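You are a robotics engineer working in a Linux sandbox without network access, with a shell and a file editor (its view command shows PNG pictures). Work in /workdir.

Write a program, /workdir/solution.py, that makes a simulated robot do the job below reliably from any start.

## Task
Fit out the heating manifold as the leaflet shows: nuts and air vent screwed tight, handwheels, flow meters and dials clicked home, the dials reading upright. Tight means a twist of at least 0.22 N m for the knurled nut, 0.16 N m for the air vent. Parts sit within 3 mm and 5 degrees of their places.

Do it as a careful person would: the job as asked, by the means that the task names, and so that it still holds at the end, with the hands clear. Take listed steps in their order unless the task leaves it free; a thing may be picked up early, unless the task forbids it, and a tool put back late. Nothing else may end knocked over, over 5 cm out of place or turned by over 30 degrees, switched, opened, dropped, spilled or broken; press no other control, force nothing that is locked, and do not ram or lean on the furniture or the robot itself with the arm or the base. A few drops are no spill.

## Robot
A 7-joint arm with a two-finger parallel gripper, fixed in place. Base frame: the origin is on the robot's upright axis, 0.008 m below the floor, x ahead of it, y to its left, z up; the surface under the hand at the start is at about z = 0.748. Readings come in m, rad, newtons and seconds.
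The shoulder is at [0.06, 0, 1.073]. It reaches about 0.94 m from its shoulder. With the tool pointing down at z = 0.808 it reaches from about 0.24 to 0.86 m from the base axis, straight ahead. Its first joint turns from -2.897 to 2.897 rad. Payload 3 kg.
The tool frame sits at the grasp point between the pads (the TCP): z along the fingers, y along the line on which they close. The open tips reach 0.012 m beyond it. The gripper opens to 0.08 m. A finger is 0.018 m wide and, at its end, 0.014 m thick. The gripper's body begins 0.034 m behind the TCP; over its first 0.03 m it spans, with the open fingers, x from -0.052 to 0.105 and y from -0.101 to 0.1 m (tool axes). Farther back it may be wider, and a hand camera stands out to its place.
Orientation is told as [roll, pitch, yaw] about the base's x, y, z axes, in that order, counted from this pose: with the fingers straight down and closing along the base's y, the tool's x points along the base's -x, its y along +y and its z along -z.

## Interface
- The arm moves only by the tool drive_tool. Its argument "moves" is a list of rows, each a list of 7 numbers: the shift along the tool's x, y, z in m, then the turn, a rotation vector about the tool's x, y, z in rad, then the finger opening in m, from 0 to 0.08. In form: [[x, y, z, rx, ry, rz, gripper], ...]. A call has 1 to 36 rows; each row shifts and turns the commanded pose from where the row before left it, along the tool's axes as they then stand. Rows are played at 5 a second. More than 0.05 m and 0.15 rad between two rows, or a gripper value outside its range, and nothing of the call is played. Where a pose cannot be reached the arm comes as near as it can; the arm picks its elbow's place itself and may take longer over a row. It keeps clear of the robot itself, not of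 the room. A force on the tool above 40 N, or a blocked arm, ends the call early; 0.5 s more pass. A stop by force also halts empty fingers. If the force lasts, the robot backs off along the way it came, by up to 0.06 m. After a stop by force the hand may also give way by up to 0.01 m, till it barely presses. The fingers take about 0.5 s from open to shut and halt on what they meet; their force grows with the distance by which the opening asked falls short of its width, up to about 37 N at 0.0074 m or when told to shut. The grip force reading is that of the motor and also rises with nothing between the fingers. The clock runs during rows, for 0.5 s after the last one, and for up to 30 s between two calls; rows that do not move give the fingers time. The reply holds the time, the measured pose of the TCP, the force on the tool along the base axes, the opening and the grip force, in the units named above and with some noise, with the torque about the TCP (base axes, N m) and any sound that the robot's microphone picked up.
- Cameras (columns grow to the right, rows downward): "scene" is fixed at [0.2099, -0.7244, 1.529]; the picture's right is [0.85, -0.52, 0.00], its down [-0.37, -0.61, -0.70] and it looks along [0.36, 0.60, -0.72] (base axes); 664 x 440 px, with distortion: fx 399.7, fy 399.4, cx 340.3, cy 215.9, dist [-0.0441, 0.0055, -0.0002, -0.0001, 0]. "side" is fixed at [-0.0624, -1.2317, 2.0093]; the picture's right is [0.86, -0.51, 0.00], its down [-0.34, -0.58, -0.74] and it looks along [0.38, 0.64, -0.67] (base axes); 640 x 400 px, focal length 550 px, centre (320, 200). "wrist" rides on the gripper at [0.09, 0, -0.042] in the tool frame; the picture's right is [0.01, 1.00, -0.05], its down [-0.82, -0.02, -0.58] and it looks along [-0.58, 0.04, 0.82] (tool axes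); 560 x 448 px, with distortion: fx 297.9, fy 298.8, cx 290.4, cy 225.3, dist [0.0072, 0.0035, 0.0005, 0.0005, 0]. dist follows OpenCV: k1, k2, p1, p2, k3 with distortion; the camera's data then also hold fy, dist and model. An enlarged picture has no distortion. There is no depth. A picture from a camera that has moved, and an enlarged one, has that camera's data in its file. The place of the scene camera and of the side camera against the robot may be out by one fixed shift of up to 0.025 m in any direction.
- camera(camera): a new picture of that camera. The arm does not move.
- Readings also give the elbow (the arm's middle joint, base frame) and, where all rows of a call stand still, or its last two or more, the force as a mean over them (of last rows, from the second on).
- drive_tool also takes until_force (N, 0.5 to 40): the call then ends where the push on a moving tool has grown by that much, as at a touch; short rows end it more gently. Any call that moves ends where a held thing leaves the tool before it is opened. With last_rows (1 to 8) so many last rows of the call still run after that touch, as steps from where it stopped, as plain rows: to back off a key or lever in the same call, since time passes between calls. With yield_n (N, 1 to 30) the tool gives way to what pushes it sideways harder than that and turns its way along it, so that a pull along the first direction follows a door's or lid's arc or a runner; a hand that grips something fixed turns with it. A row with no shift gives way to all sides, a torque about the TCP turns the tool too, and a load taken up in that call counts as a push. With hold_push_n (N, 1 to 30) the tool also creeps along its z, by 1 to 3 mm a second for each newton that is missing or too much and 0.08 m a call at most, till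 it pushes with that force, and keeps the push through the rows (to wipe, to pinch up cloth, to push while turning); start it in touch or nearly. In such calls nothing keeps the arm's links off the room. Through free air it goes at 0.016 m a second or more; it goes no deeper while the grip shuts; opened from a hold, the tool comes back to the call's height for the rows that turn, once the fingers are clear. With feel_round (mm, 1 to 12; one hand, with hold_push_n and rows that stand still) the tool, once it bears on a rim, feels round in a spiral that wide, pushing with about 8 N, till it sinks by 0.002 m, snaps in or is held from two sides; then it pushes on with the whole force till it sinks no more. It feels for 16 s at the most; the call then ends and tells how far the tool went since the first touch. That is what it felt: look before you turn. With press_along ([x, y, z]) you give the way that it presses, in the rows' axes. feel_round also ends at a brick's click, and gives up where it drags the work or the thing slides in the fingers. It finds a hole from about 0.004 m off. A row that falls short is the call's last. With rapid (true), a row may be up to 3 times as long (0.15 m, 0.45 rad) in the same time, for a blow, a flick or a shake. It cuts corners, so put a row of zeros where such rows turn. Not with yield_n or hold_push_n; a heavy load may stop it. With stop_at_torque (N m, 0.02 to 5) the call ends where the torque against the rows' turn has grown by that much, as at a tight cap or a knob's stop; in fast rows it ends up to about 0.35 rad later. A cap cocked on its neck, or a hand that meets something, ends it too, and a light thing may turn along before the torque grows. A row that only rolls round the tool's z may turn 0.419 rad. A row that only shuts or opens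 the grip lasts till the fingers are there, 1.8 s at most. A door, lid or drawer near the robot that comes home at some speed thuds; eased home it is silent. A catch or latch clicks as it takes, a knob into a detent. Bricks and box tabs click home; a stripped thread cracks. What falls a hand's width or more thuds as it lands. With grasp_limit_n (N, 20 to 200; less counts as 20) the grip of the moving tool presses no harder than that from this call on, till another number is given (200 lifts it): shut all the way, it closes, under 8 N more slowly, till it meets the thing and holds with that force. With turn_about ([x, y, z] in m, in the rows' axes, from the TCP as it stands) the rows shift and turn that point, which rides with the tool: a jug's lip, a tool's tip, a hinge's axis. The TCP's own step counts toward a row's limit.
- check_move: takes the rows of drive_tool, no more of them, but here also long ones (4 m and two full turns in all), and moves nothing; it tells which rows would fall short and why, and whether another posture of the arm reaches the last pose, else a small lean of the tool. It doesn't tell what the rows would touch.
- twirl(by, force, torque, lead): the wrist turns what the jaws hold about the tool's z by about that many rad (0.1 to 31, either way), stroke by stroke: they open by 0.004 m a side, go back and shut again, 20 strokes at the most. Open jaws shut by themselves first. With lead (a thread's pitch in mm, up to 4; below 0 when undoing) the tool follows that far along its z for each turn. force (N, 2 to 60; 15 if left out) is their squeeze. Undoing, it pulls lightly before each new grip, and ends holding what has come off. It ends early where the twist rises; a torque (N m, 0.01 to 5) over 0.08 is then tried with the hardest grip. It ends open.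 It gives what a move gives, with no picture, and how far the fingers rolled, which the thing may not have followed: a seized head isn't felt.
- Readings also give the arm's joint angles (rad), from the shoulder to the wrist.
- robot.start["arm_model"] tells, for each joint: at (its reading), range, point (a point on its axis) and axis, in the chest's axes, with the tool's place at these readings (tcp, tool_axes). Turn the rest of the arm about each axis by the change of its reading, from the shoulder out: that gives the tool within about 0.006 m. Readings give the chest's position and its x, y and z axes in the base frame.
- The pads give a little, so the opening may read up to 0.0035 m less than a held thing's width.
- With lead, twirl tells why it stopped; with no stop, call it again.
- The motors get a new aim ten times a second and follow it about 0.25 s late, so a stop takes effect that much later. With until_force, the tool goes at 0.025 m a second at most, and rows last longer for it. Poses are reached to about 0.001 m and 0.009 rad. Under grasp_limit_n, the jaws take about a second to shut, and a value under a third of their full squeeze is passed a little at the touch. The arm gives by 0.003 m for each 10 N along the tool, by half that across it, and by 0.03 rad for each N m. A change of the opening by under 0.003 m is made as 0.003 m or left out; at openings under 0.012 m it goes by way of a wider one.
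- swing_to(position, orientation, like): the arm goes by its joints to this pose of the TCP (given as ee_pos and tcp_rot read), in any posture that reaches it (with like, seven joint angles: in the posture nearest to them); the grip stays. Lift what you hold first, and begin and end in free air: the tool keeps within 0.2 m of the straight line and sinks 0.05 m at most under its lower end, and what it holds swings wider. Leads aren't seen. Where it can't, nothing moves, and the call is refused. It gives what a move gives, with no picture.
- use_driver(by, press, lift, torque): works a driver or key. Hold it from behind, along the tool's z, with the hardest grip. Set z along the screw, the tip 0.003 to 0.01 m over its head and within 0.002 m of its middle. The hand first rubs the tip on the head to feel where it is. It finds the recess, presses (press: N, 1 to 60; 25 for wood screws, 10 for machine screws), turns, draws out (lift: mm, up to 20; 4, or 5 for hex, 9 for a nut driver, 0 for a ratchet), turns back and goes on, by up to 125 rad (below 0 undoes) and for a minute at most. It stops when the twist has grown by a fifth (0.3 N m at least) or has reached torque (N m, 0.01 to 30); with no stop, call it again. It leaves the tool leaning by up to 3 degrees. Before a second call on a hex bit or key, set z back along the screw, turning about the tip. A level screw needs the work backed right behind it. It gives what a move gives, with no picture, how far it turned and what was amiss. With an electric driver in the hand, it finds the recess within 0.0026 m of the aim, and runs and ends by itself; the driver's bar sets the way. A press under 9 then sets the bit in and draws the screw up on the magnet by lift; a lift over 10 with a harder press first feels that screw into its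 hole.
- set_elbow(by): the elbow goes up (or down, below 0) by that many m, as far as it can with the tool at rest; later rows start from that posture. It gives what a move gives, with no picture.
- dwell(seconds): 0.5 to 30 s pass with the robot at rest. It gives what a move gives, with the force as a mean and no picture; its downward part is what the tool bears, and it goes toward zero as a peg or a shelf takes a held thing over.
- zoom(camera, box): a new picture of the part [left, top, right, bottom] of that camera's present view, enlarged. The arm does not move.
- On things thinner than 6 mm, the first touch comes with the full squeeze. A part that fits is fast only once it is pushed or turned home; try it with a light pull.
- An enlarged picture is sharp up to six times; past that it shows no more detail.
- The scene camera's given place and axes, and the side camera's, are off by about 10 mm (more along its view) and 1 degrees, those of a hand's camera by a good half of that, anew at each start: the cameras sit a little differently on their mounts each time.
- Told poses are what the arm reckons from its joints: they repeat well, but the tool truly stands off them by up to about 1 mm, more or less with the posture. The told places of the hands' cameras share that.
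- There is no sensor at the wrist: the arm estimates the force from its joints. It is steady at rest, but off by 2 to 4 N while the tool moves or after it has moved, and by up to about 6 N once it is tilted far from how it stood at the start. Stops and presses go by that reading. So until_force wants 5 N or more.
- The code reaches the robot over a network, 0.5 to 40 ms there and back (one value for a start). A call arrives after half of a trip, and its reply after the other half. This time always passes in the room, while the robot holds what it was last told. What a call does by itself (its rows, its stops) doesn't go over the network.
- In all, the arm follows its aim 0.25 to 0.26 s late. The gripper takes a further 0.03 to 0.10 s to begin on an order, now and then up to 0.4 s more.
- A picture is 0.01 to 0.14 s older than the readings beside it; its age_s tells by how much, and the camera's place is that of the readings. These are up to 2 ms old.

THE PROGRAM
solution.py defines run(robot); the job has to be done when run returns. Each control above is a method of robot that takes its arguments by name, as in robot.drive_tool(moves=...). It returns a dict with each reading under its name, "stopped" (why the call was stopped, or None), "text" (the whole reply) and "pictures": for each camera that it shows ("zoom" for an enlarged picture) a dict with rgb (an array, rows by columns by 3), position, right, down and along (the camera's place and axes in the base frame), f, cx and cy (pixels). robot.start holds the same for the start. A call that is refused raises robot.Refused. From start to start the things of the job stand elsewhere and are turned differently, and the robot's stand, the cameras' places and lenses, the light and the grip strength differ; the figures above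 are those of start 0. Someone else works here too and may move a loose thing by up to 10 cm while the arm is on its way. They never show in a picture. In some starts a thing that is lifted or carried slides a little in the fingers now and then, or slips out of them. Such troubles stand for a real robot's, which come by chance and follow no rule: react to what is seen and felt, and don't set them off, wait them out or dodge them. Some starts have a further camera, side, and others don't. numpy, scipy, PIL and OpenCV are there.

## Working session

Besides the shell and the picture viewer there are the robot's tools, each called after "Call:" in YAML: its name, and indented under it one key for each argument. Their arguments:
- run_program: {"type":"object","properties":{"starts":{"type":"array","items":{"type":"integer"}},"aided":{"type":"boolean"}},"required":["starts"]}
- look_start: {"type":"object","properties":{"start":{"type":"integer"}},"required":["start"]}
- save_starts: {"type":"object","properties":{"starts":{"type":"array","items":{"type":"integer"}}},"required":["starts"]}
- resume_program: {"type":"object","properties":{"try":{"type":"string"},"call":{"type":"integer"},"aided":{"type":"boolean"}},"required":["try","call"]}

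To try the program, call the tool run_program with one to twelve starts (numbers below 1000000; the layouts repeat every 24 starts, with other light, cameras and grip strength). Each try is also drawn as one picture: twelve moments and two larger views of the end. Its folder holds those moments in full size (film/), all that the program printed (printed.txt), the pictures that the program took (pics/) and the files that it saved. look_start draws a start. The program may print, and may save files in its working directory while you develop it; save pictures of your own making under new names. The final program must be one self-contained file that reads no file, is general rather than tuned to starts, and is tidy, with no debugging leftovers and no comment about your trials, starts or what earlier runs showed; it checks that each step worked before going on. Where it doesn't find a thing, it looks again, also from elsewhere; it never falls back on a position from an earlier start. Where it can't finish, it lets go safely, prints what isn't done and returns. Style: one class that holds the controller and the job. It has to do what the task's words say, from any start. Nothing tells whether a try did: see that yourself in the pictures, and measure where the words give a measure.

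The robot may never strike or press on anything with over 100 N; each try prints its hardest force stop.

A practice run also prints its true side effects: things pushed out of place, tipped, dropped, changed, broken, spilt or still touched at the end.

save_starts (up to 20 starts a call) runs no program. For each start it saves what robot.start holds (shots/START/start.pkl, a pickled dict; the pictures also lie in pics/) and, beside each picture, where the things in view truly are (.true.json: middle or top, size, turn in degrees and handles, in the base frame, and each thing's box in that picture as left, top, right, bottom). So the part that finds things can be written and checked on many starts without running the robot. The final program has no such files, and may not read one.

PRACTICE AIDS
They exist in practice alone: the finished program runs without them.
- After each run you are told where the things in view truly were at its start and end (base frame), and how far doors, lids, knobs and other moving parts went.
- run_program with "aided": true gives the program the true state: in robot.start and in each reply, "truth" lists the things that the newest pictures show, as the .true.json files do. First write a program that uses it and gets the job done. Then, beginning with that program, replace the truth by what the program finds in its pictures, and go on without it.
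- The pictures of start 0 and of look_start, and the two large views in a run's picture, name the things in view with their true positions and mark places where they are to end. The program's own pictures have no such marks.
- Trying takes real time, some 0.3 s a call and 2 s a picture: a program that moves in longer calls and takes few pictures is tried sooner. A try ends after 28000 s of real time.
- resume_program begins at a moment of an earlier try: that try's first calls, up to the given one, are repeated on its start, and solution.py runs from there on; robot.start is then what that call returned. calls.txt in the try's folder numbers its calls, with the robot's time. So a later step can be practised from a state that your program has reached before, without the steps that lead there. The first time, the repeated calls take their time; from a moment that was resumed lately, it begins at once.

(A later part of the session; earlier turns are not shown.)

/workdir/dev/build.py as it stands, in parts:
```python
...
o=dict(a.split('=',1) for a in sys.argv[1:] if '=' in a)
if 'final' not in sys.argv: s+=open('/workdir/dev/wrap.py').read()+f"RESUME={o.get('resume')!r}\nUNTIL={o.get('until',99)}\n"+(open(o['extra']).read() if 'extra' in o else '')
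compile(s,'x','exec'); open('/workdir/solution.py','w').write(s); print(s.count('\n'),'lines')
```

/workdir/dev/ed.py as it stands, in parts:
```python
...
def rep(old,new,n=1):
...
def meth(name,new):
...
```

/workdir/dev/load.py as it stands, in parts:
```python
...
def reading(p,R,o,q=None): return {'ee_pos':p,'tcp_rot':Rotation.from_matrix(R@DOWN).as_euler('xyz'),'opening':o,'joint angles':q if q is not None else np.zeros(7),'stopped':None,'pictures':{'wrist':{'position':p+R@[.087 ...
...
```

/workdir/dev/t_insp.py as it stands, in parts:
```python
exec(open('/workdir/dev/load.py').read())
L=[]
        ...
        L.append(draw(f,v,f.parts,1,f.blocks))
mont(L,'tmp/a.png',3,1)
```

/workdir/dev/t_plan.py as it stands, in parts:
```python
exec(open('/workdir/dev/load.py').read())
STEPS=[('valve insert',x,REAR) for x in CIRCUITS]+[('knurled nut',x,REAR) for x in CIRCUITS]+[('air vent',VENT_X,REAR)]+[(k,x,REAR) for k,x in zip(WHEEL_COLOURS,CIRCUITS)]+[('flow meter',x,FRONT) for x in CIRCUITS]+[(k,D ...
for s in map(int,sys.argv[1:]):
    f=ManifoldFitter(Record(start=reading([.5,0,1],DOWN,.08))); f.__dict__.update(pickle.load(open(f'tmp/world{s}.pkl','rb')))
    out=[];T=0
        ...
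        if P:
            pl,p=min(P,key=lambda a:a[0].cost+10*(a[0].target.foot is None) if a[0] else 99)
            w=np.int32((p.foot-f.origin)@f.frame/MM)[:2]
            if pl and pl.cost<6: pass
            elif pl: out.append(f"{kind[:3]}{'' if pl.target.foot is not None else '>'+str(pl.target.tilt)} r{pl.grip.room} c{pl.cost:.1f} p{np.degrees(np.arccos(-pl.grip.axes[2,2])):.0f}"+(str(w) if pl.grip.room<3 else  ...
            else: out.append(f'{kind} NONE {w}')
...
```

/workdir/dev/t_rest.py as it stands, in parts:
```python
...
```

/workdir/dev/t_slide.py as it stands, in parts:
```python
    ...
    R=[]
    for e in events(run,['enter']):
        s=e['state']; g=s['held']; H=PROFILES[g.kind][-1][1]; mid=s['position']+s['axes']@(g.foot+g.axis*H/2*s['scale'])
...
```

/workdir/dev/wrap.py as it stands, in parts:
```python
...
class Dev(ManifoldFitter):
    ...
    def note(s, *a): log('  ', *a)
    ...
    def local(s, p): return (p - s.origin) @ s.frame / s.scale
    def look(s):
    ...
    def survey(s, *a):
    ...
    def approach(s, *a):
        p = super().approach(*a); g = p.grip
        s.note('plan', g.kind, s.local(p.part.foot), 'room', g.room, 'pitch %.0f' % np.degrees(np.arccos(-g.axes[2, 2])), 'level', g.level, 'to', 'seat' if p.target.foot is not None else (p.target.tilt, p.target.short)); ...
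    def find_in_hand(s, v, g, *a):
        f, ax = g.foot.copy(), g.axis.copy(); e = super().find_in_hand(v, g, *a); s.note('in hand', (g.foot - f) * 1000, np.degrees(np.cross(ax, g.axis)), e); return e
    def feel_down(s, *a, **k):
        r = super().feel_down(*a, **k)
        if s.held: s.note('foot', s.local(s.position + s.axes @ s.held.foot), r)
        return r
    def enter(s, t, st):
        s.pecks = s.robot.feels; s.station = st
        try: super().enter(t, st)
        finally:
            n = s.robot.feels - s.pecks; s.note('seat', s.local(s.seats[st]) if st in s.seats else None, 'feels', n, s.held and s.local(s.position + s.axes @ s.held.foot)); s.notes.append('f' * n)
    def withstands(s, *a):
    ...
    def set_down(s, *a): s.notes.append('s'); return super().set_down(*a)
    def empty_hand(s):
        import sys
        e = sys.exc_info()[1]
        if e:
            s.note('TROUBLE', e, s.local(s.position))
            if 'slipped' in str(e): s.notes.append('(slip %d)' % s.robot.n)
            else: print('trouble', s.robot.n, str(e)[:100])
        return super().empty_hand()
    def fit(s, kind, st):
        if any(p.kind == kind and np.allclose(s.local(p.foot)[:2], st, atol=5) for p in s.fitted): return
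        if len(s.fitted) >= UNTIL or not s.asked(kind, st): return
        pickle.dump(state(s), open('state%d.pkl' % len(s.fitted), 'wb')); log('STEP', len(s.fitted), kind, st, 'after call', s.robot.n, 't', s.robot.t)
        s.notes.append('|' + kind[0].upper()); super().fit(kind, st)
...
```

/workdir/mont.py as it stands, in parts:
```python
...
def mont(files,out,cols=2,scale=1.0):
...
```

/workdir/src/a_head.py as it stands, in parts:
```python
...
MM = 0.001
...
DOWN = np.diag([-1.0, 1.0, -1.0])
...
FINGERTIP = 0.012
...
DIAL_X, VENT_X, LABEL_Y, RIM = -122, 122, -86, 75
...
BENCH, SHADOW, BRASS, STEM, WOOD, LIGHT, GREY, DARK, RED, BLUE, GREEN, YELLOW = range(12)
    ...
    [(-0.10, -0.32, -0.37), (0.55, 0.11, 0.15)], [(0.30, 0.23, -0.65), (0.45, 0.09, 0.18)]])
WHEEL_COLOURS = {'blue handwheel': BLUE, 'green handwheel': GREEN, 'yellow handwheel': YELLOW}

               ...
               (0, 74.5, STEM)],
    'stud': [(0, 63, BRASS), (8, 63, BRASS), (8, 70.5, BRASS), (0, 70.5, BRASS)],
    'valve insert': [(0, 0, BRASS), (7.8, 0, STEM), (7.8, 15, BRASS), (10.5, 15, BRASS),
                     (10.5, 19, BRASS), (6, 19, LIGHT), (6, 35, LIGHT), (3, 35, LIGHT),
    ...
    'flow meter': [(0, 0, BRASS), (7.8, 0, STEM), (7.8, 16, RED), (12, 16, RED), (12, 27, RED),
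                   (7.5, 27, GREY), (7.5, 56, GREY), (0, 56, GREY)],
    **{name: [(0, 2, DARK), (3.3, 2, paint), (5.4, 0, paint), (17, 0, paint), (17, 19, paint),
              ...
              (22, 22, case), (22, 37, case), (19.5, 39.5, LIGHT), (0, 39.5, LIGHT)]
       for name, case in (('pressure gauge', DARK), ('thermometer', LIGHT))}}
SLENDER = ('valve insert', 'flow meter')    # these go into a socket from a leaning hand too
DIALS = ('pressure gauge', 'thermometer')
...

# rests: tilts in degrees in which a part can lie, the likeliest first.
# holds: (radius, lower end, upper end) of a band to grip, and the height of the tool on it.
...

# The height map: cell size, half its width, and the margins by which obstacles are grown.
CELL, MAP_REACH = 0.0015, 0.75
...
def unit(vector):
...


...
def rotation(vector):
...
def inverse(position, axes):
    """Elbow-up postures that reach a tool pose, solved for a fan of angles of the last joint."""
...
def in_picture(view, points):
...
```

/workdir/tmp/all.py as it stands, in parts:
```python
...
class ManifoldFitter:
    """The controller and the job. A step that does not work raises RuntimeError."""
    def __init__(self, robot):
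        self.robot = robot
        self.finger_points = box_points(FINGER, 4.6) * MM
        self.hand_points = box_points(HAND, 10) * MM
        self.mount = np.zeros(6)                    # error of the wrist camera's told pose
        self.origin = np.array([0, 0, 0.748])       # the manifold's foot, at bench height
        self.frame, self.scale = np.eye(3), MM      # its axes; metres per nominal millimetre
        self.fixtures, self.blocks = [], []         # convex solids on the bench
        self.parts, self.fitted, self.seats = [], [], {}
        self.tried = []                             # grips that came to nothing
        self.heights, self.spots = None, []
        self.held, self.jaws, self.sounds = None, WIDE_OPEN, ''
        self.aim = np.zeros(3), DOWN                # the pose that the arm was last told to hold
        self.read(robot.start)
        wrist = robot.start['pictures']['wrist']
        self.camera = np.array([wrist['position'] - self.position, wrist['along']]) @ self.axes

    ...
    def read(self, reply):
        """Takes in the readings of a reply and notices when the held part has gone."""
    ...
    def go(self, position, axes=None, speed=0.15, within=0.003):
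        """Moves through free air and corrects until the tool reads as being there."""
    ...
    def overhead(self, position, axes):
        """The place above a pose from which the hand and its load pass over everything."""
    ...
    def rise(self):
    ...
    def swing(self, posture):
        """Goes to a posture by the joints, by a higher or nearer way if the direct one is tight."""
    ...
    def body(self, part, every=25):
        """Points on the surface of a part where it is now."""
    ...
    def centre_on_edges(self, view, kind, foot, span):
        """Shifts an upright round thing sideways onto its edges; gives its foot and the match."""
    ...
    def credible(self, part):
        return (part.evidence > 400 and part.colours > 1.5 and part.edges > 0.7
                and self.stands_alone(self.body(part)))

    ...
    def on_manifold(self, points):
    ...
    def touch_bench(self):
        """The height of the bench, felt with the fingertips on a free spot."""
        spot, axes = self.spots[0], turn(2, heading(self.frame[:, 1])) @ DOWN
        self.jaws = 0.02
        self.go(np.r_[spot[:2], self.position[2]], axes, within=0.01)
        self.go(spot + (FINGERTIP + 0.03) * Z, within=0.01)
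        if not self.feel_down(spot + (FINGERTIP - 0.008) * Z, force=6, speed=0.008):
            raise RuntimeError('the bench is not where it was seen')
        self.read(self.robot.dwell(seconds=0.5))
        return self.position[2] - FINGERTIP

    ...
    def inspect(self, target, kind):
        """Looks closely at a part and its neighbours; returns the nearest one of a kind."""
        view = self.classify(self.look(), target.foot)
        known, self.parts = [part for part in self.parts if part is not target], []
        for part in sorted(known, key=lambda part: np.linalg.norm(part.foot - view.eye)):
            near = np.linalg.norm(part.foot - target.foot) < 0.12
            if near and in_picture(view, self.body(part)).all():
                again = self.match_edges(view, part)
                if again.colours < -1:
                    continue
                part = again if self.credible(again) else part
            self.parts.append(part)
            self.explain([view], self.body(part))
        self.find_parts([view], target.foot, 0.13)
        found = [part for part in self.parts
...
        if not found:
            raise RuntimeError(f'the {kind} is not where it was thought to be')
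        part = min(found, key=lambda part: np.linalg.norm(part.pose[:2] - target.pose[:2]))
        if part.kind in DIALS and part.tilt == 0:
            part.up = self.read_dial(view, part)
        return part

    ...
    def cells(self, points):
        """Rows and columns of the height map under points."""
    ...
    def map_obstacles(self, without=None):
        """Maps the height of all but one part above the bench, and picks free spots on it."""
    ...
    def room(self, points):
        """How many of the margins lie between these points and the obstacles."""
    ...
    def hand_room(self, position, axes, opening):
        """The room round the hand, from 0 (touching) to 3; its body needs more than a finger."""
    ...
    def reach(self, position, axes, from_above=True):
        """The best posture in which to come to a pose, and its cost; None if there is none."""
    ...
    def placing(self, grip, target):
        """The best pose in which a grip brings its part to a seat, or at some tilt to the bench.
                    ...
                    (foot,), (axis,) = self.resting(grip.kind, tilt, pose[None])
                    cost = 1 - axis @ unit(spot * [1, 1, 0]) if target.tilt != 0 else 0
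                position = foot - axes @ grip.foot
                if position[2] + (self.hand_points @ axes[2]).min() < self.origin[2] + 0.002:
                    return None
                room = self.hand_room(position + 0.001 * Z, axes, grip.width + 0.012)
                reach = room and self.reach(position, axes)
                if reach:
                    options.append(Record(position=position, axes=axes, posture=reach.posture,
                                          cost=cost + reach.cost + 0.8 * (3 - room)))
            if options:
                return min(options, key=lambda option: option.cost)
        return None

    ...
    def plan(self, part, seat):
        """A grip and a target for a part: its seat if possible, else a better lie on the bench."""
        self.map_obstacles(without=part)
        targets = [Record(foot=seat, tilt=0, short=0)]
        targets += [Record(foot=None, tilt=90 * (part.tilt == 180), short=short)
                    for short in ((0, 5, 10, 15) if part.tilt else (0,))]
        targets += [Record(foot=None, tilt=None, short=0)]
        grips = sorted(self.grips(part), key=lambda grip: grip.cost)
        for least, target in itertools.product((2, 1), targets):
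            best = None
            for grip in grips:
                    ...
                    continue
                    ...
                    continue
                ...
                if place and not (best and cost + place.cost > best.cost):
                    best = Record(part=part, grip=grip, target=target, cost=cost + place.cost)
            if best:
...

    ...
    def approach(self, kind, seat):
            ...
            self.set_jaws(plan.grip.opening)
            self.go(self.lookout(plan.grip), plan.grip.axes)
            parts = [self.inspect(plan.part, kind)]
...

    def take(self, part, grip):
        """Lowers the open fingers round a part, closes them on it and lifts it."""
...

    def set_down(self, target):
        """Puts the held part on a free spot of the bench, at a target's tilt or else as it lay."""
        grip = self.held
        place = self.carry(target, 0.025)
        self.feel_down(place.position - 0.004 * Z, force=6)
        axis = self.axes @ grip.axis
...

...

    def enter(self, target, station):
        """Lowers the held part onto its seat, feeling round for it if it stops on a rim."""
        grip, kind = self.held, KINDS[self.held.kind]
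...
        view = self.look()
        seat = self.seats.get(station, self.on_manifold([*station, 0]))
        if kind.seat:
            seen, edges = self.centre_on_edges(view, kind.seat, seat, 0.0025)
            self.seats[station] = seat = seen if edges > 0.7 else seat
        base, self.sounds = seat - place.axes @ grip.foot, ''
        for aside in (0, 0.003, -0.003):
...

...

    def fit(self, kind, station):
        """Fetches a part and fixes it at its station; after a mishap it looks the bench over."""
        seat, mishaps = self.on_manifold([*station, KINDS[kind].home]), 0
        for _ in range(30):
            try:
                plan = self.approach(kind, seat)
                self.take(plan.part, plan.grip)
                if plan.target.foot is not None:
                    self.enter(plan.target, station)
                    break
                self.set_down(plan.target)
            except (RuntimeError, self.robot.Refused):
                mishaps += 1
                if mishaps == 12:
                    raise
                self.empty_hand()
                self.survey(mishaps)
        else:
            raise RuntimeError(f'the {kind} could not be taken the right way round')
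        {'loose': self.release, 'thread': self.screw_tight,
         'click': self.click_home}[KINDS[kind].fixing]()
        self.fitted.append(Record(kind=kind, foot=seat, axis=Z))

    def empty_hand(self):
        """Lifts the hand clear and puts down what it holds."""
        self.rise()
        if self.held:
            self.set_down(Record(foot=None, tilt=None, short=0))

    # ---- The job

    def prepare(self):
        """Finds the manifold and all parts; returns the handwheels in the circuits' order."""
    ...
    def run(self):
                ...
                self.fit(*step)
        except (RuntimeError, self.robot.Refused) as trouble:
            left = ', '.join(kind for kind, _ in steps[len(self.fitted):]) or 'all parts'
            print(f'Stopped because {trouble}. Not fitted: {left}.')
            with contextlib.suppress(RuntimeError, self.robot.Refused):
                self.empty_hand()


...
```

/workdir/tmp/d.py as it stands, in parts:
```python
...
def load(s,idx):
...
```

```bash
cd /workdir && python - <<'E'
exec(open('/workdir/dev/ed.py').read())
s=open('src/a_head.py').read()
a,b=s.index('# rests: tilts'),s.index('# The height map')
s=s[:a]+'''# rests: tilts in degrees in which a part can lie; rocks: from how far off it settles upright.
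# holds: (radius, lower end, upper end) of a band to grip, and the height of the tool on it.
# meet, entered, home: the foot's height where it meets its seat, is surely in it, and ends.
KINDS = {
    'valve insert': Record(count=3, rests=(0, 80, 105), rocks=10, holds=[(6, 19, 35, 35.5)],
                           meet=RIM, entered=66, home=60, fixing='loose'),
    'knurled nut': Record(count=3, rests=(0, 90, 180), rocks=15,
                          holds=[(16, 0, 15, 12), (16, 0, 15, 20)],
                          meet=106, entered=77, home=68, fixing='thread', twist=0.22),
    'air vent': Record(count=1, rests=(0, 90, 180), rocks=10,
                       holds=[(16, 15, 46, 40), (16, 15, 46, 28)],
                       meet=70.5, entered=68, home=60, fixing='thread', twist=0.16),
    'flow meter': Record(count=3, rests=(0, 99), rocks=5,
                         holds=[(7.5, 27, 56, 44), (7.5, 27, 56, 53), (12, 16, 27, 22)],
                         meet=RIM, entered=67, home=59, fixing='click'),
    **{name: Record(count=1, rests=(0, 90, 180), rocks=15, holds=[(17, 0, 19, 12), (17, 0, 19, 22)],
                    meet=106, entered=101, home=96, fixing='click') for name in WHEEL_COLOURS},
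    **{name: Record(count=1, rests=(0, 58, 90, 180), rocks=5, holds=[(22, 22, 37, 34)],
                    meet=RIM, entered=67, home=61, fixing='click') for name in DIALS}}

'''+s[b:]
open('src/a_head.py','w').write(s)
rep("    'stud': [(0, 63, BRASS), (8, 63, BRASS), (8, 70.5, BRASS), (0, 70.5, BRASS)],\n","")
rep("(7.5, 56, GREY), (0, 56, GREY)]","(7.5, 56, RED), (0, 56, RED)]")
rep('''        targets += [Record(foot=None, tilt=90 * (part.tilt == 180), short=short)
                    for short in ((0, 5, 10, 15) if part.tilt else (0,))]
''','''        if part.tilt == 180:
            targets += [Record(foot=None, tilt=90, short=short) for short in (0, 5, 10, 15)]
        else:
            targets += [Record(foot=None, tilt=0, short=short)
                        for short in range(0, KINDS[part.kind].rocks + 1, 5)]
''')
rep("best = Record(part=part, grip=grip, target=target, cost=cost + place.cost)","best = Record(part=part, grip=grip, place=place, cost=cost + place.cost)")
rep('''posture=reach.posture,
                                          cost=cost + reach.cost + 0.8 * (3 - room)))''','''posture=reach.posture,
                                          cost=cost + reach.cost + 0.8 * (3 - room), target=target))''')
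rep("self.parts, self.fitted, self.seats = [], [], {}","self.parts, self.fitted = [], []")
meth('carry','''
    def carry(self, place, above):
        """Carries the held part to some height above its place."""
        self.swing(place.posture)
        self.go(place.position + above * Z, place.axes, speed=0.1)
''')
rep('''    def set_down(self, target):
        """Puts the held part on a free spot of the bench, at a target's tilt or else as it lay."""
        grip = self.held
        place = self.carry(target, 0.025)
        self.feel_down(place.position - 0.004 * Z, force=6)''','''    def set_down(self, place):
        """Puts the held part on the bench and notes how it should now lie."""
        grip, target = self.held, place.target
        self.carry(place, 0.02)
        self.feel_down(place.position - 0.004 * Z, force=6, speed=0.008)''')
rep('''    def enter(self, target, station):''','''    def enter(self, place, station):''')
rep('''        place = self.carry(target, (kind.meet - kind.home + 22) * self.scale)
        view = self.look()
        seat = self.seats.get(station, self.on_manifold([*station, 0]))
        if kind.seat:
            seen, edges = self.centre_on_edges(view, kind.seat, seat, 0.0025)
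            self.seats[station] = seat = seen if edges > 0.7 else seat
        base, self.sounds = seat - place.axes @ grip.foot, \'\'''','''        self.carry(place, (kind.meet - kind.home + 22) * self.scale)
        base, self.sounds = self.on_manifold([*station, 0]) - place.axes @ grip.foot, \'\'''')
meth('fit','''
    def fit(self, kind, station):
        """Fetches a part and fixes it at its station; after a mishap it looks the bench over."""
        seat, mishaps, surveys = self.on_manifold([*station, KINDS[kind].home]), 0, 0
        for _ in range(30):
            try:
                if surveys < mishaps:
                    self.empty_hand()
                    self.survey(mishaps)
                    surveys = mishaps
                plan = self.approach(kind, seat)
                self.take(plan.part, plan.grip)
                if plan.place.target.foot is not None:
                    self.enter(plan.place, station)
                    break
                self.set_down(plan.place)
            except (RuntimeError, self.robot.Refused) as trouble:
                mishaps += 1
                self.on_trouble(trouble)
                if mishaps == 10:
                    raise
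        else:
            raise RuntimeError(f'the {kind} could not be taken the right way round')
        {'loose': self.release, 'thread': self.screw_tight,
         'click': self.click_home}[KINDS[kind].fixing]()
        self.fitted.append(Record(kind=kind, foot=seat, axis=Z))
''')
rep("""            except (RuntimeError, self.robot.Refused) as trouble:
                mishaps += 1
                self.on_trouble(trouble)
""","""            except (RuntimeError, self.robot.Refused):
                mishaps += 1
""")
meth('empty_hand','''
    def empty_hand(self):
        """Lifts the hand clear and puts down what it holds, if need be where it came from."""
        self.rise()
        if self.held:
            grip, target = self.held, Record(foot=None, tilt=None, short=0)
            self.set_down(self.placing(grip, target) or Record(
                position=grip.position, axes=grip.axes, posture=grip.reach.posture, target=target))
''')
rep('''        self.go(spot + (FINGERTIP + 0.03) * Z, within=0.01)
        if not self.feel_down(spot + (FINGERTIP - 0.008) * Z, force=6, speed=0.008):''','''        self.go(spot + (FINGERTIP + 0.03) * Z, within=0.01)
        if not any(self.feel_down(spot + (FINGERTIP + level) * Z, force=6, speed=speed)
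                   for level, speed in ((0.009, 0.01), (-0.009, 0.003))):''')
rep("(part.evidence > 400 and part.colours > 1.5 and part.edges > 0.7\n","(part.evidence > 300 and part.colours > 0.5 and part.edges + part.colours / 10 > 1\n")
meth('lookout','''
    def lookout(self, part, grip):
        """A place on the way to a grip from which the camera looks steeply down on the part."""
        top = self.overhead(grip.position, grip.axes)
        eye, along = self.camera @ grip.axes.T
        for distance, steep in itertools.product((0.125, 0.15, 0.175, 0.2), (0.33, 0.2, 0.05)):
            steps = np.arange(0.015, distance, CELL)[:, None]
            tilt = unit(np.cross(-along, Z)) * min(steep, np.arccos(-along[2]))
            sight = self.body(part).mean(0) - steps * (rotation(tilt) @ along)
            position = sight[-1] - eye
            above = np.r_[top[:2], position[2]]
            way = np.r_[np.linspace(top, position, 8), np.linspace(position, above, 8)]
            postures = inverse(position, grip.axes)
            easy = (np.abs(postures - grip.reach.posture).max(1) < 0.7) & (postures[:, 3] > 0.75)
            if (easy.any() and position[2] > self.origin[2] + 0.085 and self.room(sight) > 1
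                    and all(self.hand_room(point, grip.axes, grip.opening) > 2 for point in way)):
                return position
        return top
''')
rep("self.lookout(plan.grip)","self.lookout(plan.part, plan.grip)")
rep("""        found = [part for part in self.parts
                 if part.kind == kind and in_picture(view, self.body(part)).all()]""","""        found = [part for part in self.parts
                 if part.kind == kind and in_picture(view, self.body(part)).mean() > 0.7]""")
s=open('dev/build.py').read()
s=s.replace("if 'final' not in sys.argv: s+=","if 'final' not in sys.argv: s=s.replace('mishaps += 1','mishaps += 1; self.on_trouble()').replace('mishaps == 10','mishaps == 10 or self.looping()')+")
open('dev/build.py','w').write(s)
s=open('dev/wrap.py').read()
a,b=s.index('    def empty_hand(s):'),s.index('    def fit(s')
s=s[:a]+'''    seen = []
    def looping(s): return len(s.seen) > 3 and len(set(s.seen[-4:])) == 1 and 'slipped' not in s.seen[-1]
    def on_trouble(s):
        import sys
        e = sys.exc_info()[1]; s.seen.append(str(e)); s.note('TROUBLE', e, s.local(s.position))
        if 'slipped' in str(e): s.notes.append('(slip %d)' % s.robot.n)
        else: print('trouble', s.robot.n, str(e)[:100])
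    def carry(s, place, above):
        super().carry(place, above)
        if s.robot.truth: s.look()
'''+s[b:]
s=s.replace("p.target.","p.place.target.").replace("s.note('seat', s.local(s.seats[st]) if st in s.seats else None, 'feels'","s.note('feels'")
a,b=s.index('    def find_in_hand'),s.index('    def feel_down')
s=s[:a]+s[b:]
open('dev/wrap.py','w').write(s)
E
sed -i 's/pl\.target/pl.place.target/g; s/a\[0\]\.target/a[0].place.target/' dev/t_plan.py dev/t_rest.py; sed -i "s/\['enter'\]/['enter','carry']/" dev/t_slide.py
python dev/t_insp.py 016_start5:398:460:504; python dev/t_stock.py 016_start5:419:438:481
cat > dev/t_hard.py <<'E'
exec(open('/workdir/dev/load.py').read())
L=[]
for s,kind,w in ((8,'pressure gauge',(35,101)),(11,'knurled nut',(-8,114)),(2,'flow meter',(375,175)),(6,'air vent',(448,139)),(2,'blue handwheel',(-94,104)),(3,'flow meter',(66,136))):
    f=ManifoldFitter(Record(start=reading([.5,0,1],DOWN,.08))); f.__dict__.update(pickle.load(open(f'tmp/world{s}.pkl','rb')))
    p=min(f.parts,key=lambda p:np.linalg.norm(((p.foot-f.origin)@f.frame/MM)[:2]-w)); f.map_obstacles(); r,c=f.cells(p.foot)
    h=f.heights[0][r-110:r+110,c-110:c+110].T[::-1,::-1]; im=cv2.applyColorMap(np.uint8(np.clip(h/.15,0,1)*255),cv2.COLORMAP_TURBO); cv2.putText(im,f'{s} {kind[:5]} r{np.hypot(*p.foot[:2]):.2f}',(2,12),0,.4,(255,255,255)); L.append(im)
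    S=f.fixtures[-1]; print(s,'leaflet',np.int32((S[:2]-f.origin)@f.frame/MM)[:,:2].tolist(),f.scale)
mont(L,'tmp/a.png',6,1.2)
E
python dev/t_hard.py
```

```text
016_start5 398 flow meter 0
   flow meter 0 [ 0  1 81] 460 c0.9 e1.16 True 1.0
016_start5 460 flow meter 0
   flow meter 0 [ 0  2 51] 441 c0.8 e1.13 True 1.0
016_start5 504 flow meter 0
   flow meter 0 [-1  0 54] 526 c1.0 e1.13 True 1.0
016_start5 419 22s 2
016_start5 438 31s 2
016_start5 481 21s 2
8 leaflet [[-113, 156], [336, 213]] 0.000935010682338857
11 leaflet [[-162, 168], [251, 197]] 0.000982938139065553
2 leaflet [[-203, 209], [265, 210]] 0.0010528085730095772
6 leaflet [[-194, 142], [282, 144]] 0.0009660688828024286
2 leaflet [[-203, 209], [265, 210]] 0.0010528085730095772
3 leaflet [[-134, 203], [343, 204]] 0.0010317802918506115
```

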